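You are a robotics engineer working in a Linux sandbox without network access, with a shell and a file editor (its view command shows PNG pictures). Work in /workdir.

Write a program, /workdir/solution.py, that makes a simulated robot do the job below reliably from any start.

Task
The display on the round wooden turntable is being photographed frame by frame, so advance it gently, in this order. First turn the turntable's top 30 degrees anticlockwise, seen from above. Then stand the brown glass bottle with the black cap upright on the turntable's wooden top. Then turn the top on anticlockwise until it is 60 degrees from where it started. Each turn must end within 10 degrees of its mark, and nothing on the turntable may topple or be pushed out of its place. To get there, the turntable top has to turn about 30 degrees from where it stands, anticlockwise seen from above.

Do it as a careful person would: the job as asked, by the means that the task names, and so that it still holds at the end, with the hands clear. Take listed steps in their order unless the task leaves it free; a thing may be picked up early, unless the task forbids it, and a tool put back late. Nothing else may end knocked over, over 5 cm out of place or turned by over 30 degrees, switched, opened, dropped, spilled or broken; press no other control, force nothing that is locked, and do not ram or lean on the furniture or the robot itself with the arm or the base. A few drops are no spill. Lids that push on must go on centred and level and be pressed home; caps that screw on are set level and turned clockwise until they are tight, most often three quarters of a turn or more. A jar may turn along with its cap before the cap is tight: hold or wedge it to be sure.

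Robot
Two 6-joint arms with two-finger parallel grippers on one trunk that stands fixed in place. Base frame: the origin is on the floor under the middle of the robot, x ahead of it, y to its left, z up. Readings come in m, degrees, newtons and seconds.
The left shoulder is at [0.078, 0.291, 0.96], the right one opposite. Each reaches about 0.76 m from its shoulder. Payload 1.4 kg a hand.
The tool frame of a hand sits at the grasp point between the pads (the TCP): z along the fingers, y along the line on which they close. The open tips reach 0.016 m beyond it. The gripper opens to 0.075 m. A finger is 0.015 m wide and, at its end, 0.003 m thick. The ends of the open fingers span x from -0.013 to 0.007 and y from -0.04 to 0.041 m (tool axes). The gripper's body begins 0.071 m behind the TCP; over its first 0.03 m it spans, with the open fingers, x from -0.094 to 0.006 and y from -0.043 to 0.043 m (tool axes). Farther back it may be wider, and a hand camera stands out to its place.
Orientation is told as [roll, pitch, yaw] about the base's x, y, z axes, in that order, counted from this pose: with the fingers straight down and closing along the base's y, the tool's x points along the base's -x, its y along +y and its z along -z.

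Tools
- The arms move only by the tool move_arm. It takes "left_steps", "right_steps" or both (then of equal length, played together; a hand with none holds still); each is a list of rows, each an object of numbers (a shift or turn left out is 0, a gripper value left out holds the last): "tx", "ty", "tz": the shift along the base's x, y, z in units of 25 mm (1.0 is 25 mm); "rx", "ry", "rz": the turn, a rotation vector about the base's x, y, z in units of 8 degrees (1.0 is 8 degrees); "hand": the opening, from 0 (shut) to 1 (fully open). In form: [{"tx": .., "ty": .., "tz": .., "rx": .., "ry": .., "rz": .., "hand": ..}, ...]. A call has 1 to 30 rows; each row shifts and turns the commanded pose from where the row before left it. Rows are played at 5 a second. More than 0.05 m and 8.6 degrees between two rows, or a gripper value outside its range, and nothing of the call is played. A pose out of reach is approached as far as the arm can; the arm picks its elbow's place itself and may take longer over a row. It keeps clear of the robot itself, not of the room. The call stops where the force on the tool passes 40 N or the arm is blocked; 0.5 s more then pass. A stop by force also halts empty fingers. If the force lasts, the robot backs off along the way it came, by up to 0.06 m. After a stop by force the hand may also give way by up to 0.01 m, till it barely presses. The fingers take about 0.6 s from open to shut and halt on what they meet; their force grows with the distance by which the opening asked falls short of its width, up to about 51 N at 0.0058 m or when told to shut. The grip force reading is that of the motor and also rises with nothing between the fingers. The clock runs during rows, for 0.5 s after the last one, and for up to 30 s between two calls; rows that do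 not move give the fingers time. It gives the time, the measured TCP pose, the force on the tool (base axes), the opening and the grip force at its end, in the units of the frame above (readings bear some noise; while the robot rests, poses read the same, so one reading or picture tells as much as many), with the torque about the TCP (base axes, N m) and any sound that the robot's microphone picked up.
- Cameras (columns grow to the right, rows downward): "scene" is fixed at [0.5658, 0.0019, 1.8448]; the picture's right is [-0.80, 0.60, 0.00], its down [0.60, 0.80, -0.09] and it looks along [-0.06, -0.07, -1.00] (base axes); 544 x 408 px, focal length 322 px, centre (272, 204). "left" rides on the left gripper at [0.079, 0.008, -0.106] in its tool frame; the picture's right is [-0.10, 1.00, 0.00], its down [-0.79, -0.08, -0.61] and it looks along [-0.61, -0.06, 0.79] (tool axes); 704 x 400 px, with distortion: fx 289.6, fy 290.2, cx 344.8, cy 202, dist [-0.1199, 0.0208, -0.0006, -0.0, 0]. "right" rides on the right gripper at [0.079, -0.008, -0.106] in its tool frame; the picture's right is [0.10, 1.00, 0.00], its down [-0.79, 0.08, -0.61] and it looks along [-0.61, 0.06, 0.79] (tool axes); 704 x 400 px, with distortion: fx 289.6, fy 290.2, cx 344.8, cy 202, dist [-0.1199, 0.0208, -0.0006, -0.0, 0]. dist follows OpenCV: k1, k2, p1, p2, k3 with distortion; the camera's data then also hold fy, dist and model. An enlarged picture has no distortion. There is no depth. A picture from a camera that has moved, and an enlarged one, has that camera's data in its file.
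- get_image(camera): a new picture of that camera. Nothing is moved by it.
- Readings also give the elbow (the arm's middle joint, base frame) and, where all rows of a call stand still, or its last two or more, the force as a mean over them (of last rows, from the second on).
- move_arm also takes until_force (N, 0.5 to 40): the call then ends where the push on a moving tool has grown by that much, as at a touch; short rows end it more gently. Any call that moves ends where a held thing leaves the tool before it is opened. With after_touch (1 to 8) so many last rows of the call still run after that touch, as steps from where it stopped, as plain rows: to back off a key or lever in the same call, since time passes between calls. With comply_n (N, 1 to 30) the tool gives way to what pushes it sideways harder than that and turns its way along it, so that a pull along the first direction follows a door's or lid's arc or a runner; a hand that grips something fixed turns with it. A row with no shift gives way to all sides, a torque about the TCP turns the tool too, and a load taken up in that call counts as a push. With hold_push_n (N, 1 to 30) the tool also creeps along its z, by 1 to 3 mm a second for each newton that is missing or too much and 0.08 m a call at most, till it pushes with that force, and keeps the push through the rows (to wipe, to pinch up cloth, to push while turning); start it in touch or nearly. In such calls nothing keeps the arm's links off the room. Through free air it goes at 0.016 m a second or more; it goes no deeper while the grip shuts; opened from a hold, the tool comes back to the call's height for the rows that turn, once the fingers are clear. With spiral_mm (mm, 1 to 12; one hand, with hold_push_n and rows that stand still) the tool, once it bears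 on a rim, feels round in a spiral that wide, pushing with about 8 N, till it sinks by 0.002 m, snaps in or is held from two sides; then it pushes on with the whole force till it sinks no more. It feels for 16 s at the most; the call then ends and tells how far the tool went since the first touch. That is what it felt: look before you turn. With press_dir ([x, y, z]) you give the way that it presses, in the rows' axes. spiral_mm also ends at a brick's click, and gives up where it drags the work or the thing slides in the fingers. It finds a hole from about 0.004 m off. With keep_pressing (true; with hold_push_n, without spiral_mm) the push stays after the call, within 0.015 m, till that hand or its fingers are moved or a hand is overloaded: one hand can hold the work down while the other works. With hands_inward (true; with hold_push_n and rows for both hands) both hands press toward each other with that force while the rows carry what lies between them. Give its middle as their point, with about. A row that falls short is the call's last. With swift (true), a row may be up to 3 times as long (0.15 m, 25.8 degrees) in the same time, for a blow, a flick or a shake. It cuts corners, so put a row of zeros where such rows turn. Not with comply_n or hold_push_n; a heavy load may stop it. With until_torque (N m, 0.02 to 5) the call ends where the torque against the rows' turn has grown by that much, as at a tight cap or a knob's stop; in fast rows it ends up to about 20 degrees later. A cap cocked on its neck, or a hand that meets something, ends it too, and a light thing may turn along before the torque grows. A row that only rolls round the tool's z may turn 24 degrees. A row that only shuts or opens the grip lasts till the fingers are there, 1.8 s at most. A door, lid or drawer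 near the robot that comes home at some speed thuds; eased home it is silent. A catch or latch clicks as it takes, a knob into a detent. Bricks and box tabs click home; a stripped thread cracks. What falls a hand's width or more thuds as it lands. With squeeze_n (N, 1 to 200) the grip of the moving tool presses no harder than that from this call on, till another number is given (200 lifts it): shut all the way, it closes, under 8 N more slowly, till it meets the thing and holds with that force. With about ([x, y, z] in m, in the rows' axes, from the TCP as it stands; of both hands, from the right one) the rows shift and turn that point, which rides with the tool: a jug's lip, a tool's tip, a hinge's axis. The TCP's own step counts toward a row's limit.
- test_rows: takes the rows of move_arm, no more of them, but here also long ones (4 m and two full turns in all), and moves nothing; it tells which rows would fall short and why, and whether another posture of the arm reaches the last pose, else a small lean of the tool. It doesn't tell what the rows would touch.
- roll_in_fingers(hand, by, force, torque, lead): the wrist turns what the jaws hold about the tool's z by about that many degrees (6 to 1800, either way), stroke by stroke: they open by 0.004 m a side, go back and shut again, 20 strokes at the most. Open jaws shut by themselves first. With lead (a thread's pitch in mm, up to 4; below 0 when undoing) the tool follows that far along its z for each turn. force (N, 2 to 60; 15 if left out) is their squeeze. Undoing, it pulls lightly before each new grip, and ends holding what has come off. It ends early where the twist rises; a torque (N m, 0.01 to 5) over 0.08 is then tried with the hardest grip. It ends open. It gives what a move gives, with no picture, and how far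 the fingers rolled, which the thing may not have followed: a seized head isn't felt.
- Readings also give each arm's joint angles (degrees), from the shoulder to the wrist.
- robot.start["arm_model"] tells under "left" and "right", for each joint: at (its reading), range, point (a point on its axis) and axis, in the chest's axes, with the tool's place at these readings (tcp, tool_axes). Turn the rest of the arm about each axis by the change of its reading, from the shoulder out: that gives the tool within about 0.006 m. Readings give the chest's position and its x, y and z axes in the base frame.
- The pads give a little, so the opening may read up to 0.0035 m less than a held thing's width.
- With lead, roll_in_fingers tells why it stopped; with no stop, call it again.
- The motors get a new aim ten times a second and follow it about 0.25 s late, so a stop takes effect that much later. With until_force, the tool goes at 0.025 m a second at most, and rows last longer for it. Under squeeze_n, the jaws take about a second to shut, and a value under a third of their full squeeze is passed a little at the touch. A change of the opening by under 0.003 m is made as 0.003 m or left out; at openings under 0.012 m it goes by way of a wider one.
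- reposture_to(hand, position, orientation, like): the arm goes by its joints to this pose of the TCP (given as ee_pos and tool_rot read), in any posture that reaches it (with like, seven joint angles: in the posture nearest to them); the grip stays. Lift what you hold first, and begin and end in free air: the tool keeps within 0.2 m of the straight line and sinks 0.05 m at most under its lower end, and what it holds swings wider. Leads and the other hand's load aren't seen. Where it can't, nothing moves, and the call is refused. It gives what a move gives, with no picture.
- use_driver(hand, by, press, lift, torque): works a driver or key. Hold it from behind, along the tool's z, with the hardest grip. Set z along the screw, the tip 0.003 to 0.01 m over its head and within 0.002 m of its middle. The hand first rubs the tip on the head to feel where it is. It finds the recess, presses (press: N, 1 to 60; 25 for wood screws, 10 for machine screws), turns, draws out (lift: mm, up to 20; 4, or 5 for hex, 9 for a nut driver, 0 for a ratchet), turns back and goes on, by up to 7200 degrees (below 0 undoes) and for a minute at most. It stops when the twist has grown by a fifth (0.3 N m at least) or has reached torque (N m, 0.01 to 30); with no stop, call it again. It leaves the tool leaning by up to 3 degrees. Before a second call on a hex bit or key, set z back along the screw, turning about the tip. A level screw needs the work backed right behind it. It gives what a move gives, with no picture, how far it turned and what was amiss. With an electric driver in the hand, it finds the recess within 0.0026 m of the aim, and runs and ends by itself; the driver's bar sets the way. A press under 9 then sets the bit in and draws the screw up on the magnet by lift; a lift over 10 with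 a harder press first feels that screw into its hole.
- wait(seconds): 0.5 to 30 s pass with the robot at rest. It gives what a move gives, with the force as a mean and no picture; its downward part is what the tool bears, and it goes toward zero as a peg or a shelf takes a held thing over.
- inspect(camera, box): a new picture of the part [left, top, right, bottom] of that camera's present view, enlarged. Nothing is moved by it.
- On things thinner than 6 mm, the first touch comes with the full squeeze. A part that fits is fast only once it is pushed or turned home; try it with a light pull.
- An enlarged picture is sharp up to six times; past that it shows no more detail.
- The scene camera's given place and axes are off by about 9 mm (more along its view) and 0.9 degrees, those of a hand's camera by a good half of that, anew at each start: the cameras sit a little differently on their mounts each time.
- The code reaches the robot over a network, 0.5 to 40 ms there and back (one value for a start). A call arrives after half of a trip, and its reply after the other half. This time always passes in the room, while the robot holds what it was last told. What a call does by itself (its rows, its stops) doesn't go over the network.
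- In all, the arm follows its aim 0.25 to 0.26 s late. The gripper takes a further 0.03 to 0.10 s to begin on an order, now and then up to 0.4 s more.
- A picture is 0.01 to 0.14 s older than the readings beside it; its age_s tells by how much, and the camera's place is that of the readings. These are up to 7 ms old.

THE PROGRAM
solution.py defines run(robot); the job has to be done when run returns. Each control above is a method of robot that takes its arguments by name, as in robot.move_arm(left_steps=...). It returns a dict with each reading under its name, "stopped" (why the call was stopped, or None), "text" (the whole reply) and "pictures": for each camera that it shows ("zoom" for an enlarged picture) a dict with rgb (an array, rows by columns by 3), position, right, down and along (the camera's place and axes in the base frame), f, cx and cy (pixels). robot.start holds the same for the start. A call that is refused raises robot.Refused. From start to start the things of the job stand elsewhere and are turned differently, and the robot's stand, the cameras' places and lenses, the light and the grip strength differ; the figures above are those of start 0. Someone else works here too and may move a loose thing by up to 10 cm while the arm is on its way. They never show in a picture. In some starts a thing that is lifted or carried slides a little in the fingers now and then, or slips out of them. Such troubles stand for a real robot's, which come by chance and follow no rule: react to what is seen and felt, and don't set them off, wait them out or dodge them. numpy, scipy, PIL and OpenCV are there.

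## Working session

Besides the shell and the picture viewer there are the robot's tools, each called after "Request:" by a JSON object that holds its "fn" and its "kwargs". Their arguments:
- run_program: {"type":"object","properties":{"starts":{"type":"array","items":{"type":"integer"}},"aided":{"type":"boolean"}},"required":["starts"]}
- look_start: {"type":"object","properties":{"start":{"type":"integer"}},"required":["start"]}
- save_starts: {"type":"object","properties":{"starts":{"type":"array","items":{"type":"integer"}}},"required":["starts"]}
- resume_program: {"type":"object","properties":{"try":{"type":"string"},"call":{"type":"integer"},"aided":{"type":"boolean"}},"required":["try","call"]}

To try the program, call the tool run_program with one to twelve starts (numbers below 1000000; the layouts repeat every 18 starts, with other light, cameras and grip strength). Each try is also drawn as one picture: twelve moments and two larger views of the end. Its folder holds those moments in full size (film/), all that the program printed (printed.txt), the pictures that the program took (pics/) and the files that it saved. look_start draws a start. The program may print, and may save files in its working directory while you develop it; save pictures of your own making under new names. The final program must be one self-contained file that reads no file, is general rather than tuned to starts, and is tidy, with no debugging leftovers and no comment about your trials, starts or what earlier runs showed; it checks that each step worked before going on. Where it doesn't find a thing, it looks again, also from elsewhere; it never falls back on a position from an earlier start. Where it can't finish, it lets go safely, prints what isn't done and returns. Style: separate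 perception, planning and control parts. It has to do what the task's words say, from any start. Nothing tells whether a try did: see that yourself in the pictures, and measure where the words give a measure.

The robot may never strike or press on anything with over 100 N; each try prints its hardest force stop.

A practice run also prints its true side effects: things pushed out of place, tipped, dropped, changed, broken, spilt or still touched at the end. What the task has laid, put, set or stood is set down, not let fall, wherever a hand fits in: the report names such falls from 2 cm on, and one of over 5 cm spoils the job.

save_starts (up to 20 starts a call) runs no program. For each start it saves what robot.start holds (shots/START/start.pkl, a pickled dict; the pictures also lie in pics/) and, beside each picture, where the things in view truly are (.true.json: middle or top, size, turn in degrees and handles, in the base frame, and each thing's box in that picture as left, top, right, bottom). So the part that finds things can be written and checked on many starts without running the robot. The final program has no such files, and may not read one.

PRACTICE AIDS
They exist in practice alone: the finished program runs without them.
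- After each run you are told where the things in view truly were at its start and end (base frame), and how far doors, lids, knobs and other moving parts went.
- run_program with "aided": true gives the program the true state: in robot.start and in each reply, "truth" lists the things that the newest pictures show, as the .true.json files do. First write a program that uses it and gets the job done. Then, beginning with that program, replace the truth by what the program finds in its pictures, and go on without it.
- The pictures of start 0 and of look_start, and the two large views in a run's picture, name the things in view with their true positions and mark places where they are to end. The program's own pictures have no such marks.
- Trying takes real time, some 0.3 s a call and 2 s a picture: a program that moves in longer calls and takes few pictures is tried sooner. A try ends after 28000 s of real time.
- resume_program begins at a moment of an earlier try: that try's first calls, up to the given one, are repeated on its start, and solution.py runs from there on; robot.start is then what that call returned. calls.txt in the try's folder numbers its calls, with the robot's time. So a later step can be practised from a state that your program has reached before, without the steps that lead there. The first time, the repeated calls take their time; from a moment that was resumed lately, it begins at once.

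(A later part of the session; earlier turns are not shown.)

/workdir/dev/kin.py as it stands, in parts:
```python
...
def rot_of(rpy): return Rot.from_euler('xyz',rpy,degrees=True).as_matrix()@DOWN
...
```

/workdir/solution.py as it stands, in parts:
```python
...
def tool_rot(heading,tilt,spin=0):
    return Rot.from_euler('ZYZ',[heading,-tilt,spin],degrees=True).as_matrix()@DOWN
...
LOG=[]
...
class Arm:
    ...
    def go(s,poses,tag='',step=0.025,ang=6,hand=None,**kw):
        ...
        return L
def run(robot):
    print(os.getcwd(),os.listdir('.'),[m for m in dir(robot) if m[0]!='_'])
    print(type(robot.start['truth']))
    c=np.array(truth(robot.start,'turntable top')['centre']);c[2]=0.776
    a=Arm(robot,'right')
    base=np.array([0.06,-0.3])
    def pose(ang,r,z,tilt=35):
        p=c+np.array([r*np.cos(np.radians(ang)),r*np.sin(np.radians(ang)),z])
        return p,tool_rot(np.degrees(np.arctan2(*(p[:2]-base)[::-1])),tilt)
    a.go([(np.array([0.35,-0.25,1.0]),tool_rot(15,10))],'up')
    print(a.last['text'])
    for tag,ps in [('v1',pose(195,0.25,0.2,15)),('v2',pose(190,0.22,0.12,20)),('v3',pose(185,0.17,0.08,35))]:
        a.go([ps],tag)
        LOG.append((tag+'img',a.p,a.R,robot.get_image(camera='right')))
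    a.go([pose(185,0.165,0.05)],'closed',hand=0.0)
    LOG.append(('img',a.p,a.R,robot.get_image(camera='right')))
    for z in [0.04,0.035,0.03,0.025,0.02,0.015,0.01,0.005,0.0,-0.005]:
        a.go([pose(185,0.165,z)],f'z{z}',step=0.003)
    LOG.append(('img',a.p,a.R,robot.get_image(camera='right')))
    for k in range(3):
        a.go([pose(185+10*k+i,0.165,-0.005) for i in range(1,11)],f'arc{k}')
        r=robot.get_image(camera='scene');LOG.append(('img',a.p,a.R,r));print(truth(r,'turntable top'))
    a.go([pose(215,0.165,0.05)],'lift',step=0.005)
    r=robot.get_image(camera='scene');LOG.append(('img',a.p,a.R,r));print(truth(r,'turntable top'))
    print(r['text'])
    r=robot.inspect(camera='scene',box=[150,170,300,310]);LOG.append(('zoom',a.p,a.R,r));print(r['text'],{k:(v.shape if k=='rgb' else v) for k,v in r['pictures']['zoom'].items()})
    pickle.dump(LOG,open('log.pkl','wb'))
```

View /workdir/pics/a.png

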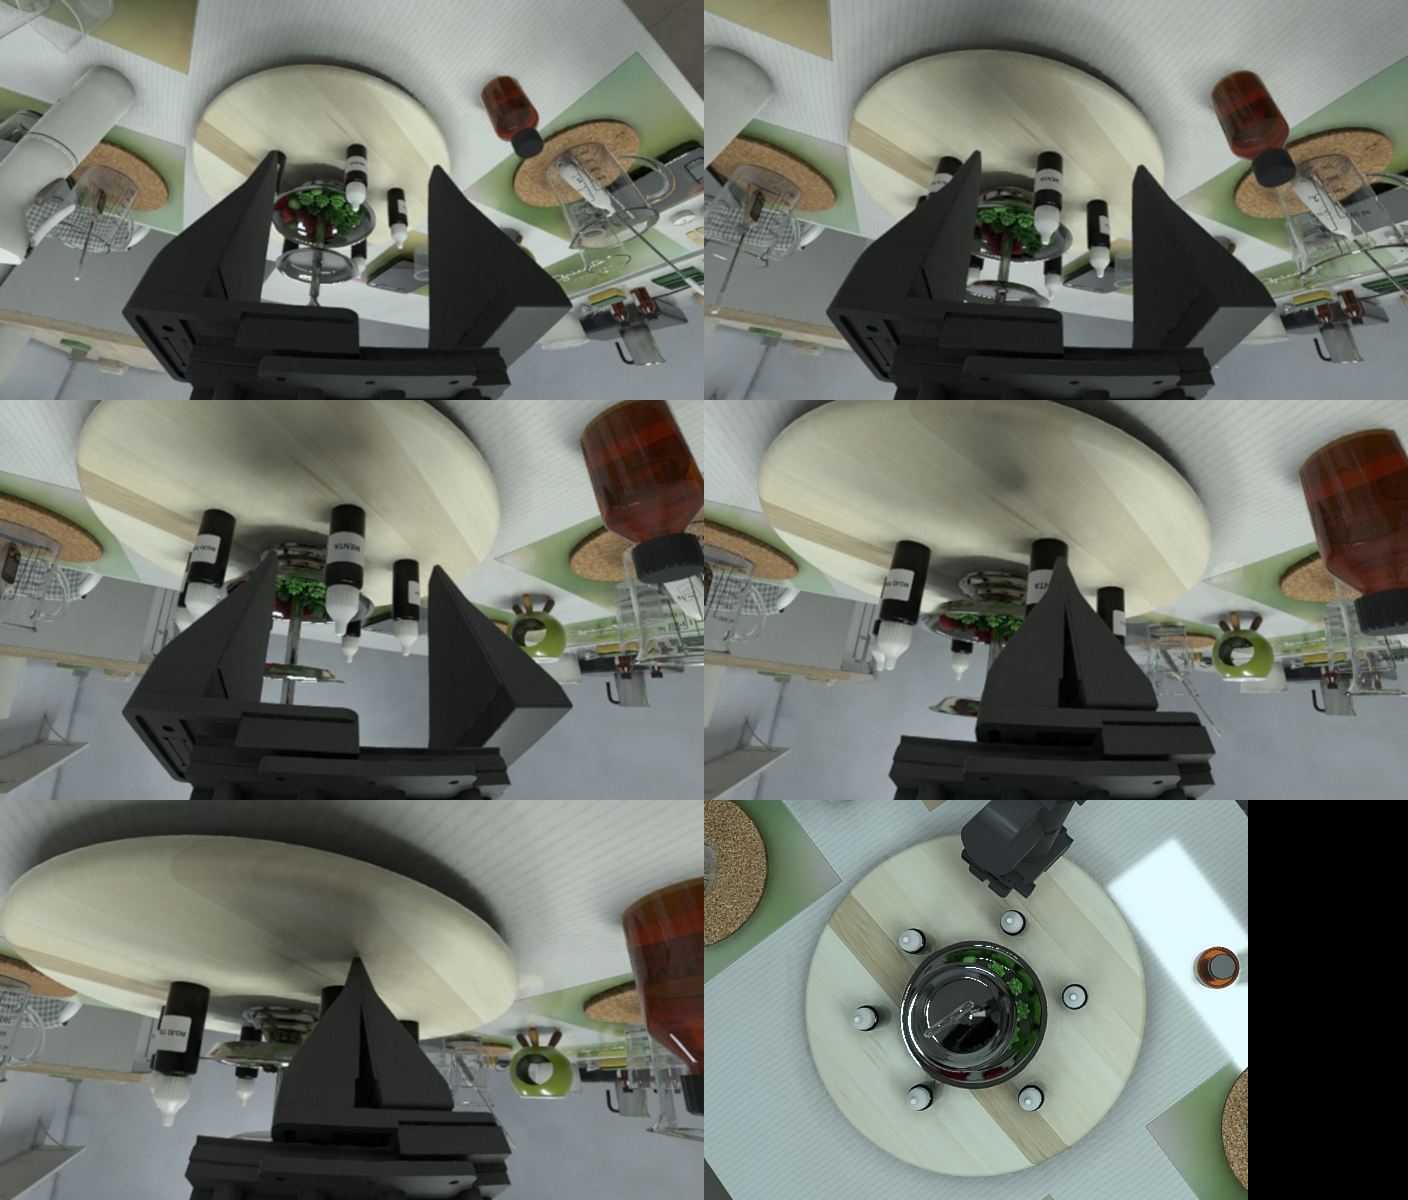

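```bash
cd /workdir; python3 - <<'E'
s=open('solution.py').read()
s=s[:s.index('def run(robot)')]
open('dev/base.py','w').write(s)
s+='''
def run(robot):
    a=Arm(robot,'right');b=Arm(robot,'left')
    b.go([(np.array([0.28,0.15,1.1]),tool_rot(-30,30)),(np.array([0.33,0.05,1.14]),tool_rot(-80,40))],'l')
    a.go([(np.array([0.33,-0.17,1.0]),tool_rot(10,0))],'r')
    LOG.append(('img',a.p,a.R,robot.get_image(camera='left')))
    a.go([(np.array([0.33,-0.17,1.0]),tool_rot(100,0))],'r')
    LOG.append(('img',a.p,a.R,robot.get_image(camera='left')))
    a.go([(np.array([0.33,-0.3,1.0]),tool_rot(0,0))],'r')
    for y in (-0.3,-0.1,-0.5):
      for x in (0.2,0.23,0.26,0.29):
        for head,tilt in ((0,0),(0,30),(90 if y<-0.2 else 120,0)):
            p,R=a.p,a.R
            rows=a.rows([(np.array([x,y,1.0]),tool_rot(head,tilt)),(np.array([x,y,0.8]),tool_rot(head,tilt))],step=0.02,ang=30)
            a.p,a.R=p,R
            try:
                r=robot.test_rows(right_steps=rows);print(x,y,head,tilt,len(rows),r['text'][:260], [k for k in r if k!='text'])
            except robot.Refused as e: print('refused',e)
    pickle.dump(LOG,open('log.pkl','wb'))
'''
open('solution.py','w').write(s)
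E
```

```text
(no output)
```

Request:
{"fn": "run_program", "kwargs": {"starts": [0]}}

```text
start 0: the program ran to its end; ended at 16 s after 42 calls; force stops 0; side effects: none; picture: runs/004_start0/film.png
truly, at the start (base frame, m): turntable top middle [0.712, -0.069, 0.767], turned to 155.0 degrees (shut 0.0, open 360.0); lemon fragrance bottle middle [0.469, 0.062, 0.79], turned 158.0 degrees; fragrance bottle cap middle [0.469, 0.062, 0.836], turned 158.0 degrees; number four scale power button middle [0.389, -0.438, 0.761], slid to -0.0 (shut 0.0, open 0.001); probe cover middle [0.459, 0.349, 0.942], turned 170.0 degrees; number four scale tare button middle [0.389, -0.373, 0.761], slid to -0.0 (shut 0.0, open 0.001); glass measuring jug middle [0.468, 0.263, 0.811], turned -14.0 degrees; number two thermometer middle [0.478, 0.287, 0.852], turned 170.0 degrees; number four thermometer middle [0.495, -0.614, 0.851], turned -38.0 degrees; number four scale middle [0.457, -0.405, 0.75], turned -90.0 degrees; glass measuring jug middle [0.46, -0.611, 0.811], turned 54.0 degrees; laminated work mat middle [0.475, -0.493, 0.74], turned -91.0 degrees; checked cloth middle [0.219, -0.565, 0.682], its own corners [[0.302, -0.698, 0.587], [0.294, -0.422, 0.589], [0.199, -0.444, 0.552], [0.214, -0.696, 0.557]], 24% lying open; number two cork trivet middle [0.496, 0.271, 0.745], turned -80.0 degrees; number four cork trivet middle [0.478, -0.585, 0.745], turned 20.0 degrees; number two scale power button middle [0.378, 0.419, 0.761], slid to -0.0 (shut 0.0, open 0.001)
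truly, at the end (base frame, m): turntable top middle [0.712, -0.069, 0.767], turned to 155.0 degrees (shut 0.0, open 360.0); lemon fragrance bottle middle [0.469, 0.062, 0.79], turned 158.0 degrees; number four scale tare button middle [0.389, -0.373, 0.761], slid to -0.0 (shut 0.0, open 0.001); number four scale power button middle [0.389, -0.438, 0.761], slid to -0.0 (shut 0.0, open 0.001); number four scale middle [0.457, -0.405, 0.75], turned -90.0 degrees; fragrance bottle cap middle [0.469, 0.062, 0.836], turned 158.0 degrees; plastic beaker middle [0.576, -0.394, 0.772], turned 5.0 degrees; laminated work mat middle [0.475, -0.493, 0.74], turned -91.0 degrees; spray head middle [0.691, -0.379, 0.864], turned 163.0 degrees; number four thermometer middle [0.495, -0.614, 0.851], turned -38.0 degrees; spray trigger middle [0.702, -0.345, 0.936], turned to -0.0 degrees (shut 0.0, open 22.0); candle glass middle [0.587, -0.47, 0.786], turned -60.0 degrees; glass measuring jug middle [0.46, -0.611, 0.811], turned 54.0 degrees; dropper cap middle [0.614, -0.06, 0.855], turned -67.0 degrees; dropper cap middle [0.675, -0.15, 0.855], turned -39.0 degrees; number four cork trivet middle [0.478, -0.585, 0.745], turned 20.0 degrees
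truly, parts that move: turntable top turns from 0 (shut) to 360 (open) degrees: 155 at the start, 155 to 155 on the way, 155 at the end; number four scale power button slides from 0 (shut) to 1 (open) mm: -0 at the start, -0 to -0 on the way, -0 at the end; number four scale tare button slides from 0 (shut) to 1 (open) mm: -0 at the start, -0 to -0 on the way, -0 at the end; number two scale power button slides from 0 (shut) to 1 (open) mm: -0 at the start, -0 to -0 on the way, -0 at the end; spray trigger turns from 0 (shut) to 22 (open) degrees: -0 at the start, -0 to -0 on the way, -0 at the end
about the base axes) ['stopped', 'right hand would fall short', 'pictures']
0.29 -0.1 0 0 21 every row is in reach ['stopped', 'every row is in reach', 'pictures']
0.29 -0.1 0 30 21 right hand would fall short: row 21 (row 21: the arm would meet the robot's body; short by 0.012 m and 0.0 degrees; no clear posture reaches the last pose from here; it does with the tool turned by [-9.0, 11.0, -5.0] degrees about the base axes) ['stopped', 'right hand would fall short', 'pictures']
0.29 -0.1 120 0 21 every row is in reach ['stopped', 'every row is in reach', 'pictures']
0.2 -0.5 0 0 22 every row is in reach ['stopped', 'every row is in reach', 'pictures']
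0.2 -0.5 0 30 22 every row is in reach ['stopped', 'every row is in reach', 'pictures']
0.2 -0.5 90 0 22 right hand would fall short: row 11, 12 (row 11: joint 6 at its end (1 is at the shoulder); short by 0.009 m and 3.0 degrees; no clear posture reaches the last pose from here) ['stopped', 'right hand would fall short', 'pictures']
0.23 -0.5 0 0 22 every row is in reach ['stopped', 'every row is in reach', 'pictures']
0.23 -0.5 0 30 22 every row is in reach ['stopped', 'every row is in reach', 'pictures']
0.23 -0.5 90 0 22 right hand would fall short: row 12 (row 12: joint 6 at its end (1 is at the shoulder); short by 0.019 m and 7.0 degrees; no clear posture reaches the last pose from here; it does with the tool turned by [-30.0, 0.0, 0.0] degrees about the base axes) ['stopped', 'right hand would fall short', 'pictures']
0.26 -0.5 0 0 21 every row is in reach ['stopped', 'every row is in reach', 'pictures']
0.26 -0.5 0 30 21 every row is in reach ['stopped', 'every row is in reach', 'pictures']
0.26 -0.5 90 0 21 right hand would fall short: row 11 (row 11: joint 6 at its end (1 is at the shoulder); short by 0.015 m and 6.0 degrees; no clear posture reaches the last pose from here; it does with the tool turned by [-11.0, 11.0, 0.0] degrees about the base axes) ['stopped', 'right hand would fall short', 'pictures']
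0.29 -0.5 0 0 21 every row is in reach ['stopped', 'every row is in reach', 'pictures']
0.29 -0.5 0 30 21 every row is in reach ['stopped', 'every row is in reach', 'pictures']
0.29 -0.5 90 0 21 right hand would fall short: row 11 (row 11: joint 6 at its end (1 is at the shoulder); short by 0.009 m and 4.0 degrees; no clear posture reaches the last pose from here; it does with the tool turned by [-15.0, 0.0, 0.0] degrees about the base axes) ['stopped', 'right hand would fall short', 'pictures']
```

```bash
cd /workdir; cut -c1-170 runs/004_start0/printed.txt | sed 's/right hand would fall short: //; s/\[.stopped.*//' | head -27; cat > dev/cam.py <<'E'
import numpy as np, cv2
def project(pic,P):
    P=np.asarray(P,float)-pic['position']
    x=P@pic['right']/(P@pic['along']);y=P@pic['down']/(P@pic['along'])
    if 'dist' in pic:
        k1,k2,p1,p2,k3=pic['dist'];r=x*x+y*y;g=1+r*(k1+r*(k2+r*k3));x,y=x*g,y*g
    return np.stack([pic['cx']+pic['f']*x,pic['cy']+pic.get('fy',pic['f'])*y],-1)
E
python3 - <<'E'
import sys;sys.path.insert(0,'dev')
from cam import *;from kin import *
import pickle
L=pickle.load(open('runs/004_start0/log.pkl','rb'))
out=[]
for i,(tag,p,R,r) in enumerate(L):
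    if tag=='img':
        rd=L[i-1][3];p=np.array(rd['right_ee_pos']);R=rot_of(rd['right_tool_rot'])
        pic=r['pictures']['left'];im=cv2.resize(((pic['rgb'][:,:,::-1]/255.)**0.55*255).astype(np.uint8),None,fx=2,fy=2,interpolation=cv2.INTER_CUBIC)
        for x in np.arange(-0.1,0.121,0.02):
            for z in np.arange(0.02,-0.25,-0.02):
                q=[x,0,z] if not out else [0,x,z]
                u=project(pic,p+R@q)*2
                cv2.circle(im,tuple(u.astype(int)),2,(0,0,255) if abs(x)<1e-6 or abs(z)<1e-6 or abs(z+.1)<1e-6 else (0,255,255),-1)
        out.append(im[::-1,::-1][:,300:1100])
cv2.imwrite('pics/a.png',np.hstack(out))
E
```

```text
l t 4.0 err [-0.0013  0.0012 -0.0009] pos [0.3287, 0.0512, 1.1391] rot [ 0.3 -0.1  0.5] F [-3.0, 0.6, -3.5] None [] None
r t 6.9 err [-0.0009 -0.0008  0.0012] pos [0.3291, -0.1708, 1.0012] rot [ 0.1 -0.2  0. ] F [-5.1, -2.7, -3.6] None [] None
r t 10.5 err [ 0.001  -0.0005 -0.0015] pos [0.331, -0.1705, 0.9985] rot [-0.1  0.3 -0.7] F [4.6, 1.5, 1.2] None [] None
r t 14.5 err [ 0.0008  0.0013 -0.0008] pos [0.3308, -0.2987, 0.9992] rot [-0.1  0.3  0.5] F [0.6, 0.1, 0.2] None [] None
0.2 -0.3 0 0 17 row 12, 13, 14, 15, 16, 17 (row 12: the arm would meet the robot's body; short by 0.014 m and 0.0 degrees; no clear posture r
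0.2 -0.3 0 30 17 row 9, 10, 11, 12, 13, 14, 15, 16, 17 (row 9: the arm would meet the robot's body; short by 0.02 m and 0.0 degrees; no clear
0.2 -0.3 90 0 17 row 14, 15, 16, 17 (row 14: the arm would meet the robot's body; short by 0.014 m and 0.0 degrees; no clear posture reaches 
0.23 -0.3 0 0 15 every row is in reach 
0.23 -0.3 0 30 15 row 7, 8, 9, 10, 11, 12, 13, 14, 15 (row 7: the arm would meet the robot's body; short by 0.011 m and 0.0 degrees; no clear
0.23 -0.3 90 0 15 every row is in reach 
0.26 -0.3 0 0 14 every row is in reach 
0.26 -0.3 0 30 14 row 8, 9, 10, 11, 12, 13, 14 (row 8: the arm would meet the robot's body; short by 0.02 m and 0.0 degrees; no clear posture
0.26 -0.3 90 0 14 every row is in reach 
0.29 -0.3 0 0 13 every row is in reach 
0.29 -0.3 0 30 13 row 13 (row 13: the arm would meet the robot's body; short by 0.011 m and 0.0 degrees; no clear posture reaches the last po
0.29 -0.3 90 0 13 every row is in reach 
0.2 -0.1 0 0 22 every row is in reach 
0.2 -0.1 0 30 22 row 22 (row 22: the arm would meet the robot's body; short by 0.012 m and 0.0 degrees; no clear posture reaches the last pos
0.2 -0.1 120 0 22 row 19, 20, 21, 22 (row 19: the arm would meet the robot's body; short by 0.014 m and 0.0 degrees; no clear posture reaches
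0.23 -0.1 0 0 22 every row is in reach 
0.23 -0.1 0 30 22 row 22 (row 22: the arm would meet the robot's body; short by 0.012 m and 0.0 degrees; no clear posture reaches the last po
0.23 -0.1 120 0 22 row 21, 22 (row 21: the arm would meet the robot's body; short by 0.011 m and 0.0 degrees; no clear posture reaches the la
0.26 -0.1 0 0 21 every row is in reach 
0.26 -0.1 0 30 21 row 21 (row 21: the arm would meet the robot's body; short by 0.012 m and 0.0 degrees; no clear posture reaches the last po
0.26 -0.1 120 0 21 row 11, 21 (row 11: the arm would meet the other arm; short by 0.006 m and 4.0 degrees; no clear posture reaches the last 
0.29 -0.1 0 0 21 every row is in reach 
0.29 -0.1 0 30 21 row 21 (row 21: the arm would meet the robot's body; short by 0.012 m and 0.0 degrees; no clear posture reaches the last po
```

View /workdir/pics/a.png

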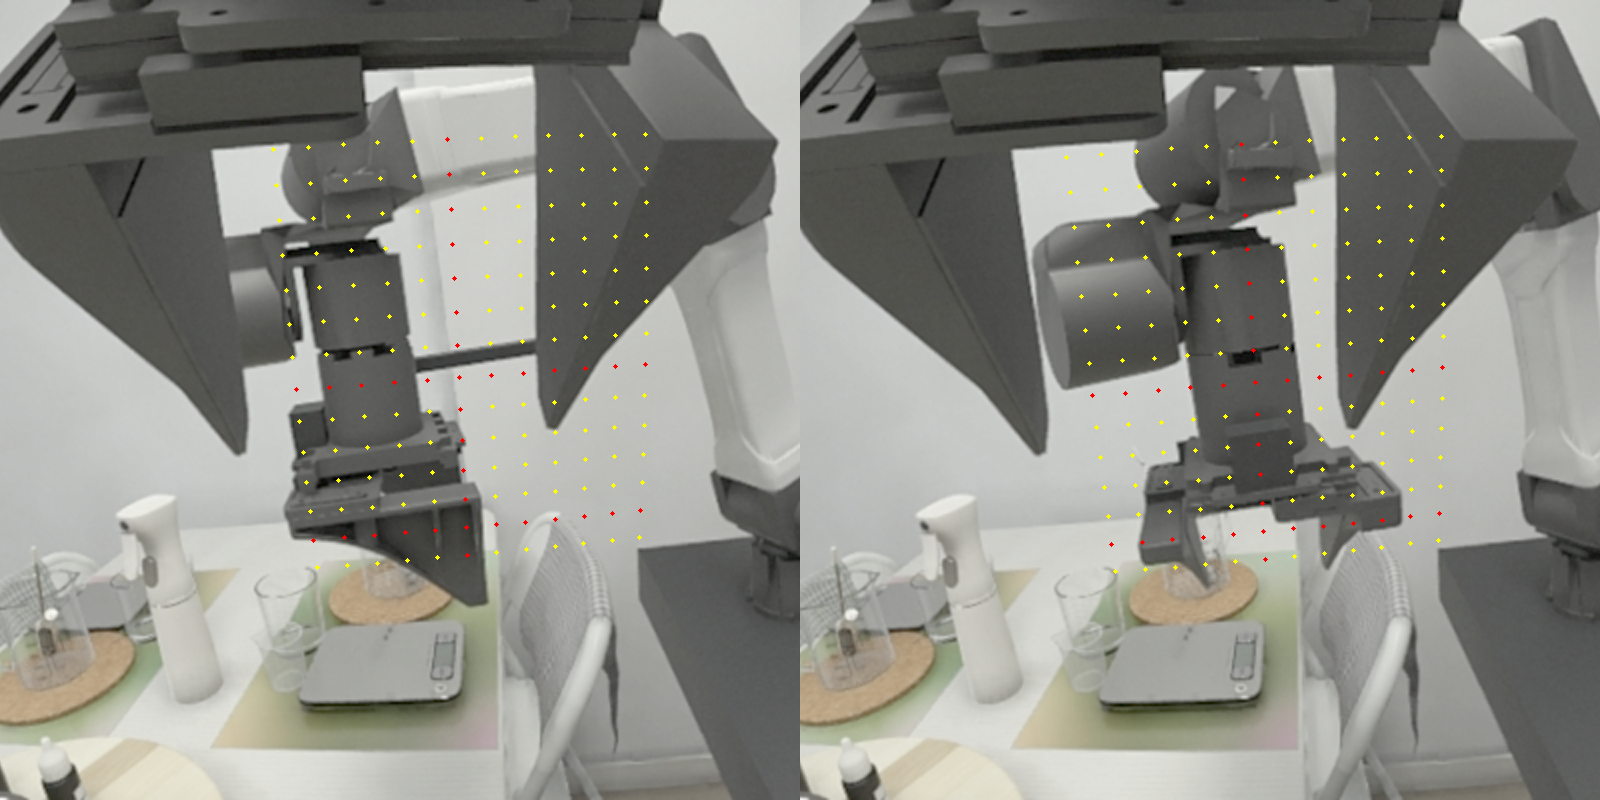

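```bash
cd /workdir; cat > dev/p_head.py <<'E'
"""Advance a turntable by 30 degrees, stand a bottle on it, and advance it to 60 degrees."""
from dataclasses import dataclass, field, replace

import cv2
import numpy as np
from scipy import ndimage
from scipy.spatial.transform import Rotation

# The job (degrees).
FIRST_MARK, SECOND_MARK = 30.0, 60.0
MARK_AIM, MARK_LIMIT = 3.5, 8.0

# Sizes of the things (m). A profile lists (radius, height over the foot) of a round body.
TABLE_Z = 0.740
TOP_Z = 0.776
DISC_RADIUS = 0.190
DISC_PROFILE = np.array([(0.186, -0.018), (0.190, -0.014), (0.190, -0.004), (0.186, 0.0)])
DISPLAY_HEIGHT = 0.096
STAND_TIERS = ((0.093, 0.055), (0.072, 0.145), (0.045, 0.215))
BOTTLE_RADIUS, BOTTLE_HEIGHT = 0.0235, 0.104

UP = np.array([0.0, 0.0, 1.0])
FINGERS_DOWN = np.diag([-1.0, 1.0, -1.0])


class Trouble(Exception):
    """A step that could not be done."""


def level(degrees):
    """Level unit vector(s) at the given bearing."""
    a = np.radians(degrees)
    return np.stack([np.cos(a), np.sin(a), np.zeros_like(a)], axis=-1)


def bearing(v):
    return np.degrees(np.arctan2(v[..., 1], v[..., 0]))


def flat_norm(v):
    return np.hypot(v[..., 0], v[..., 1])


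def wrap(degrees):
    return (degrees + 180.0) % 360.0 - 180.0


def spin(v, degrees):
    """Vector(s) turned about the vertical."""
    c, s = np.cos(np.radians(degrees)), np.sin(np.radians(degrees))
    x, y = c * v[..., 0] - s * v[..., 1], s * v[..., 0] + c * v[..., 1]
    return np.stack([x, y, v[..., 2] + np.zeros_like(x)], axis=-1)


def tool_axes(heading, tilt):
    """Tool axes, as columns, with the fingers raised by tilt from straight down toward heading."""
    heading, tilt = np.broadcast_arrays(heading, tilt)
    turn = Rotation.from_euler("ZY", np.stack([heading, -tilt], -1).reshape(-1, 2), degrees=True)
    return (turn.as_matrix() @ FINGERS_DOWN).reshape(heading.shape + (3, 3))


def axes_from_reading(roll_pitch_yaw):
    return Rotation.from_euler("xyz", roll_pitch_yaw, degrees=True).as_matrix() @ FINGERS_DOWN

E
cat > dev/p_plan.py <<'E'

# ======================================================================================
# Planning
# ======================================================================================

PRESS_RADIUS = 0.167      # where the fingertips bear on the top
TIP_DROP = 0.017          # height of the TCP over a surface that the tips touch
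GRIP_HEIGHT = 0.052       # height of the TCP over the bottle's foot
GRIP_BEYOND = 0.004       # the TCP goes this far past the bottle's axis
APPROACH = 0.095          # length of the straight way in to a grasp
CARRY_GAP = 0.022         # air under the carried bottle
OPEN_WIDTH = 0.075
BENCH = (0.170, 0.450, 0.845)   # the robot's own bench: front x, half width, top z


class ArmModel:
    """Kinematics of one arm, built from the robot's own description of it."""

    JOINTS = [0, 1, 3, 4, 5, 6]
    MARGIN = np.array([[5, 5], [5, 5], [30, 4], [3, 3], [8, 8], [8, 8]], float)
    SEED = np.array([0.0, 30.0, 90.0, 35.0, 90.0, 0.0])

    def __init__(self, start, side):
        model = start["arm_model"][side]
        chest, origin = np.array(start["chest axes"]).T, np.array(start["chest position"])
        self.at = np.array(model["at"])[self.JOINTS]
        self.limits = np.array(model["range"])[self.JOINTS] + self.MARGIN * [1, -1]
        self.points = np.array(model["point"])[self.JOINTS] @ chest.T + origin
        self.directions = np.array(model["axis"])[self.JOINTS] @ chest.T
        self.directions /= np.linalg.norm(self.directions, axis=1, keepdims=True)
        self.tcp = chest @ model["tcp"] + origin
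        self.axes = axes_from_reading(start[side + "_tool_rot"])
        self.base = self.points[0] * [1, 1, 0]

    def forward(self, angles):
        turn, shift = np.tile(np.eye(3), (len(angles), 1, 1)), np.zeros((len(angles), 3))
        points, directions = [], []
        for point, direction, change in zip(self.points, self.directions, np.radians(angles - self.at).T):
            points.append(turn @ point + shift)
            directions.append(turn @ direction)
            turn = turn @ Rotation.from_rotvec(change[:, None] * direction).as_matrix()
            shift = points[-1] - turn @ point
        return turn @ self.tcp + shift, turn @ self.axes, np.stack(points, 1), np.stack(directions, 1)

    def solve(self, places, axes):
        """Joint angles for each pose, and whether the pose is well within reach."""
        angles = np.tile(self.SEED, (len(places), 1))
        angles[:, 0] = np.sign(self.directions[0, 2]) * bearing(places - self.base)
        for _ in range(22):
            tcp, now, points, directions = self.forward(angles)
            twist = 0.5 * np.cross(now, axes, axis=1).sum(2)
            error = np.concatenate([places - tcp, 0.2 * twist], axis=1)
            jacobian = np.concatenate([np.cross(directions, tcp[:, None] - points), 0.2 * directions], axis=2)
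            normal = jacobian @ jacobian.transpose(0, 2, 1) + 2e-4 * np.eye(6)
            step = np.degrees(np.linalg.solve(normal, jacobian @ error[..., None])[..., 0])
            step /= np.maximum(1.0, np.abs(step).max(1, keepdims=True) / 25.0)
            angles = np.clip(angles + step, self.limits[:, 0], self.limits[:, 1])
        facing = (now * axes).sum((1, 2)) > 2.9
        return angles, facing & (np.linalg.norm(error, axis=1) < 0.0015)

    def strain(self, places, axes):
        """Cost of each pose: infinite out of reach, and rising as the arm straightens or twists."""
        cost = np.full(len(places), np.inf)
        near = np.flatnonzero(flat_norm(places - self.base) < 0.74)
        if len(near):
            angles, reached = self.solve(places[near], axes[near])
            effort = (np.maximum(0, 65 - angles[:, 2]) / 35) ** 2 + ((angles[:, 4] - 90) / 50) ** 2
            cost[near[reached]] = (effort + (angles[:, 5] / 110) ** 2)[reached]
        return cost


def hand_shape(width):
    """Balls (x, y, z, radius in the tool frame) that outline the fingers, and the rest of the hand."""
    sections = [(0.016, -0.013, 0.003), (0.002, -0.021, 0.007), (-0.013, -0.030, 0.012),
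                (-0.025, -0.042, 0.017), (-0.035, -0.056, 0.021), (-0.047, -0.094, 0.027),
                (-0.065, -0.094, 0.031)]
    fingers = [(x, sign * (width / 2 + y), z, 0.0)
               for z, back, thickness in sections for x in np.linspace(back, 0.007, 2 if z > -0.02 else 4)
               for y in (0.0, thickness) for sign in (-1, 1)]
    body = [(x, y, -0.086, 0.015) for x in (-0.080, -0.044, -0.008) for y in (-0.030, 0.0, 0.030)]
    wrist = [(-0.044, 0.0, z, 0.034) for z in (-0.12, -0.16, -0.20)] + [(-0.105, 0.0, -0.166, 0.042)]
    camera = [(0.079, 0.0, -0.106, 0.024), (0.055, 0.0, -0.112, 0.012), (0.025, 0.0, -0.118, 0.012)]
    return np.array(fingers), np.array(body + wrist + camera)


def column_gap(across, over):
    """Distance to an upright column, from the gaps to its side and to its top."""
    return np.where((across > 0) & (over > 0), np.hypot(across, over), np.maximum(across, over))


@dataclass
class World:
    """What stands where. The bottle and the maps are told from the middle of the turntable's top."""

    centre: np.ndarray
    display: "GapMap"            # distance to the things that stand on the top
    clutter: "GapMap"            # distance to the work places around the turntable
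    bottle: np.ndarray = None    # its foot

    def bottle_rides(self):
        return self.bottle is not None and flat_norm(self.bottle) < DISC_RADIUS

    def clearance(self, places, axes, width, turned=0.0, with_bottle=True):
        """Least gap between the hand and all solid things, and its depth in the work places."""
        fingers, rest = hand_shape(width)
        balls = np.vstack([fingers, rest])
        points = places[:, None] + balls[:, :3] @ axes.transpose(0, 2, 1)
        local = points - self.centre
        riding = spin(local, -turned)
        out, height = flat_norm(local), local[..., 2]
        gaps = [column_gap(self.display.at(riding), height - DISPLAY_HEIGHT)]
        gaps += [column_gap(out - radius, height - top) for radius, top in STAND_TIERS]
        if with_bottle and self.bottle is not None:
            offset = (riding if self.bottle_rides() else local) - self.bottle
            gaps.append(column_gap(flat_norm(offset) - BOTTLE_RADIUS, offset[..., 2] - BOTTLE_HEIGHT))
        beside_bench = np.maximum(points[..., 0] - BENCH[0], np.abs(points[..., 1]) - BENCH[1])
        gaps.append(column_gap(beside_bench, points[..., 2] - BENCH[2]) + 0.012)
        below = np.minimum(column_gap(out - DISC_RADIUS, height), height + TOP_Z - TABLE_Z)
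        below[:, :len(fingers)] = np.inf
        gap = (np.min(gaps + [below], axis=0) - balls[:, 3]).min(1)
        trespass = np.clip(-column_gap(self.clutter.at(local), height - 0.11) + balls[:, 3], 0, None).max(1)
        return gap, trespass

    def risk(self, *pose, **how):
        """Cost of each pose: infinite at a touch, and falling as the gaps grow."""
        gap, trespass = self.clearance(*pose, **how)
        return np.where(gap > 0.006, 12.0 * np.exp(-gap / 0.012), np.inf) + trespass / 0.03


@dataclass
class Stroke:
    """A drag of the fingertips along the top's edge."""

    side: str
    start: float
    sweep: float
    heading: float
    tilt: float
    cost: float


@dataclass
class Transfer:
    """A grasp of the bottle and the way to stand it on the top."""

    side: str
    tilt: float
    grasp_heading: float
    place_heading: float
    spot: np.ndarray
    cost: float


def combinations(*choices):
    return [a.ravel() for a in np.meshgrid(*choices, indexing="ij")]


def press_place(centre, angle):
    return centre + PRESS_RADIUS * level(angle) + TIP_DROP * UP


def viewing_place(place, heading):
    """A place behind and over another, from which the hand camera sees it well."""
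    return place - 0.065 * level(heading) + 0.115 * UP


def grasp_place(foot, heading):
    return foot + GRIP_HEIGHT * UP + GRIP_BEYOND * level(heading)


def plan_strokes(world, arms, sweep):
    """Ways to turn the top by sweep degrees with one drag, best first."""
    strokes = []
    for side, arm in arms.items():
        start, tilt, slew = combinations(np.arange(0.0, 360, 5), [25.0, 30, 35, 40, 45], [-40.0, -20, 0, 20, 40])
        middle = press_place(world.centre, start + sweep / 2)
        heading = bearing(middle - arm.base) + slew
        axes = tool_axes(heading, tilt)
        cost = np.where(flat_norm(middle - arm.base) < 0.70, ((tilt - 40) / 25) ** 2, np.inf)
        for part in (0.0, 1.0, 0.5):
            keep = np.isfinite(cost)
            place = press_place(world.centre, start[keep] + part * sweep)
            view = viewing_place(place, heading[keep])
            risks = [world.risk(place + share * (view - place), axes[keep], 0.0, part * sweep)
                     for share in (0.0, 0.3, 1.0)]
            cost[keep] += (np.max(risks, axis=0) + arm.strain(place, axes[keep])) / 3
        strokes += [Stroke(side, start[i], sweep, heading[i], tilt[i], cost[i])
                    for i in np.flatnonzero(np.isfinite(cost))]
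    return sorted(strokes, key=lambda stroke: stroke.cost)


def free_spots(world):
    """Places on the top with room for the bottle, and the room that each leaves."""
    angle, radius = combinations(np.arange(0.0, 360, 4), np.arange(0.130, 0.151, 0.004))
    spots = radius[:, None] * level(angle)
    room = np.minimum(world.display.at(spots), 1.3 * (DISC_RADIUS - radius)) - BOTTLE_RADIUS
    best = room.reshape(90, -1).argmax(1) + np.arange(90) * (len(room) // 90)
    best = best[room[best] > 0.012]
    return spots[best], room[best]


def plan_places(world, arm, tilt):
    """Cost, spot and heading of the best way to stand a bottle that is held at this tilt."""
    spots, room = free_spots(world)
    index, slew = combinations(np.arange(len(spots)), np.arange(-90.0, 91, 15))
    foot = world.centre + spots[index]
    heading = bearing(foot - arm.base) + slew
    place, axes = grasp_place(foot, heading), tool_axes(heading, tilt)
    cost = 12.0 * np.exp(-room[index] / 0.012) + arm.strain(place, axes)
    keep = np.isfinite(cost)
    if not keep.any():
        return np.inf, None, None
    place, axes, outward = place[keep], axes[keep], level(bearing(spots[index[keep]]))
    ways = [place, place - 0.05 * axes[:, :, 2], place + 0.07 * outward + CARRY_GAP * UP]
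    cost[keep] += np.max([world.risk(way, axes, OPEN_WIDTH, with_bottle=False) for way in ways], axis=0)
    best = cost.argmin()
    return cost[best], spots[index[best]], heading[best]


def plan_transfers(world, arms):
    """Ways to take the standing bottle and stand it on the top, best first."""
    transfers = []
    foot = world.centre + world.bottle
    for side, arm in arms.items():
        for tilt in (0.0, 10.0, 20.0, 30.0, 38.0, 45.0):
            heading = bearing(foot - arm.base) + np.arange(-105.0, 106, 15)
            place, axes = grasp_place(foot, heading), tool_axes(heading, tilt)
            ways = [place, place - APPROACH * axes[:, :, 2]]
            cost = np.max([arm.strain(way, axes) + world.risk(way, axes, OPEN_WIDTH, with_bottle=False)
                           for way in ways], axis=0)
            if not np.isfinite(cost).any():
                continue
            place_cost, spot, place_heading = plan_places(world, arm, tilt)
            if np.isfinite(place_cost):
                cost += place_cost + (wrap(heading - place_heading) / 90) ** 2
                transfers += [Transfer(side, tilt, heading[i], place_heading, spot, cost[i])
                              for i in np.flatnonzero(np.isfinite(cost))]
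    return sorted(transfers, key=lambda transfer: transfer.cost)

E
cat > dev/p_gap.py <<'E'

class GapMap:
    """Signed distance to the marked cells of a square map that is centred on the turntable."""

    def __init__(self, marked, cell):
        self.cell, self.middle = cell, (len(marked) - 1) / 2
        if marked.any():
            self.gaps = cell * (ndimage.distance_transform_edt(~marked) - ndimage.distance_transform_edt(marked))
        else:
            self.gaps = np.ones(marked.shape)

    def at(self, points):
        index = np.stack([points[..., 1], points[..., 0]]) / self.cell + self.middle
        return ndimage.map_coordinates(self.gaps, index, order=1, mode="nearest")


def square_grid(half, cell):
    """Level grid of points around the origin; columns run along x and rows along y."""
    line = cell * np.arange(-round(half / cell), round(half / cell) + 1)
    x, y = np.meshgrid(line, line)
    return np.stack([x, y, np.zeros_like(x)], axis=-1)

E
cat > dev/p_aid.py <<'E'

DYE=np.array([(0.614,-0.06,0),(0.675,-0.15,0),(0.767,-0.163,0),(0.659,0.034,0),(0.8206,-0.074,0),(0.771,0.027,0)])-np.array([0.712,-0.069,0])
def truth(rep,name):
    for x in rep.get('truth') or []:
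        if x['name']==name: return x
def true_world(tt,bottle):
    c=np.array(tt['centre']);c[2]=TOP_Z
    now=bearing(np.array(tt['handles'][0])-c)-155
    g=square_grid(0.3,0.004)
    m=np.zeros(g.shape[:2],bool)
    for d in spin(DYE,now): m|=flat_norm(g-d)<0.016
    g2=spin(square_grid(0.7,0.01),-(now-(tt['now']-155)))
    cl=((g2[...,1]>0.229)|(g2[...,1]<-0.214))&(g2[...,0]>-0.385)
    return World(c,GapMap(m,0.004),GapMap(cl,0.01),None if bottle is None else np.array(bottle['centre'])-[0,0,0.05]-c)
E
cat > dev/t2.py <<'E'
exec(''.join(open(f'dev/p_{n}.py').read() for n in ['head','gap','plan','aid']))
import pickle,json,time
np.set_printoptions(precision=3,suppress=True,linewidth=150)
for s in range(18):
    d=pickle.load(open(f'shots/{s}/start.pkl','rb'))
    d['truth']=json.load(open(f'shots/{s}/pics/000_scene.true.json'))['things']
    tt=truth(d,'turntable top');b=truth(d,'lemon fragrance bottle')
    arms={k:ArmModel(d,k) for k in ('left','right')}
    t0=time.time()
    w=true_world(tt,b);S=plan_strokes(w,arms,30.)[0]
    def gap(w,S): return min(w.clearance(press_place(w.centre,np.array([S.start+p])),tool_axes([S.heading],S.tilt),0,p)[0][0] for p in (0,15,30))
    def f(w,S): return f'{S.side[0]} a{S.start:.0f} h{S.heading:.0f} t{S.tilt:.0f} c{S.cost:.1f} g{gap(w,S):.3f}'
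    o=f(w,S)
    tt=dict(tt,now=185,handles=[w.centre+spin(np.array(tt['handles'][0])-w.centre,30)])
    w=true_world(tt,b);T=plan_transfers(w,arms)[0]
    g=[w.clearance(grasp_place(w.centre+x,np.array([h])),tool_axes([h],T.tilt),0.075,with_bottle=False)[0][0] for x,h in ((w.bottle,T.grasp_heading),(T.spot,T.place_heading))]
    w.bottle=T.spot;S=plan_strokes(w,arms,30.)[0]
    print(s,o,'|',f'{T.side[0]} t{T.tilt:.0f} h{T.grasp_heading:.0f}>{T.place_heading:.0f} at {bearing(T.spot):.0f} {flat_norm(T.spot):.3f} c{T.cost:.1f}',np.array(g),'|',f(w,S),round(time.time()-t0,1))
E
python3 dev/t2.py
```

```text
0 r a210 h12 t40 c0.2 g0.045 | r t45 h27>-7 at -172 0.150 c3.7 [0.047 0.027] | l a115 h-24 t45 c0.6 g0.034 1.2
1 r a195 h-47 t35 c1.3 g0.025 | r t0 h-29>-126 at 180 0.150 c5.4 [0.039 0.021] | r a135 h-61 t45 c1.1 g0.042 1.3
2 r a210 h12 t40 c0.2 g0.045 | r t45 h20>-7 at -172 0.150 c3.6 [0.047 0.027] | l a115 h-24 t45 c0.6 g0.034 1.1
3 r a215 h16 t45 c0.3 g0.048 | l t45 h-17>-3 at -176 0.150 c3.5 [0.047 0.023] | r a235 h12 t45 c0.5 g0.035 1.1
4 r a210 h11 t45 c0.3 g0.048 | r t45 h27>-9 at -172 0.150 c3.8 [0.047 0.026] | l a120 h-23 t45 c0.7 g0.034 0.9
5 l a150 h-27 t45 c0.4 g0.037 | r t45 h14>-5 at -172 0.150 c3.5 [0.047 0.028] | l a120 h-19 t45 c0.6 g0.035 0.9
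6 r a215 h16 t45 c0.3 g0.048 | r t38 h34>-3 at -172 0.150 c3.6 [0.063 0.025] | l a115 h-19 t45 c0.5 g0.035 1.2
7 r a220 h11 t45 c0.3 g0.042 | r t45 h15>-5 at -172 0.150 c3.5 [0.047 0.028] | r a240 h7 t40 c0.4 g0.034 1.5
8 r a210 h11 t45 c0.3 g0.048 | r t45 h22>-9 at -172 0.150 c3.8 [0.047 0.026] | l a120 h-23 t45 c0.7 g0.034 0.7
9 r a210 h11 t45 c0.3 g0.048 | r t45 h32>-9 at -172 0.150 c3.9 [0.047 0.026] | l a120 h-23 t45 c0.7 g0.034 0.8
10 r a210 h7 t40 c0.3 g0.046 | r t38 h35>53 at -136 0.150 c3.5 [0.063 0.026] | r a180 h16 t45 c0.5 g0.037 1.0
11 r a210 h13 t40 c0.2 g0.045 | r t45 h41>-5 at -172 0.150 c3.6 [0.047 0.028] | r a240 h7 t40 c0.4 g0.034 1.4
12 r a210 h12 t40 c0.2 g0.045 | r t45 h33>-7 at -172 0.150 c3.7 [0.047 0.027] | l a115 h-24 t45 c0.6 g0.034 1.1
13 r a210 h16 t45 c0.3 g0.048 | r t45 h29>-5 at -172 0.150 c3.6 [0.047 0.028] | l a120 h-19 t45 c0.6 g0.035 1.0
14 r a210 h13 t40 c0.2 g0.045 | r t38 h43>-5 at -172 0.150 c3.8 [0.061 0.025] | r a240 h7 t40 c0.4 g0.034 1.5
15 r a210 h12 t40 c0.2 g0.045 | r t45 h27>-7 at -172 0.150 c3.7 [0.047 0.027] | l a115 h-24 t45 c0.6 g0.034 1.1
16 r a210 h11 t45 c0.3 g0.048 | r t45 h26>-9 at -172 0.150 c3.8 [0.047 0.026] | l a120 h-23 t45 c0.7 g0.034 0.8
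17 r a210 h7 t40 c0.3 g0.045 | r t38 h48>54 at -136 0.150 c3.5 [0.063 0.026] | r a180 h17 t45 c0.5 g0.037 1.5
```

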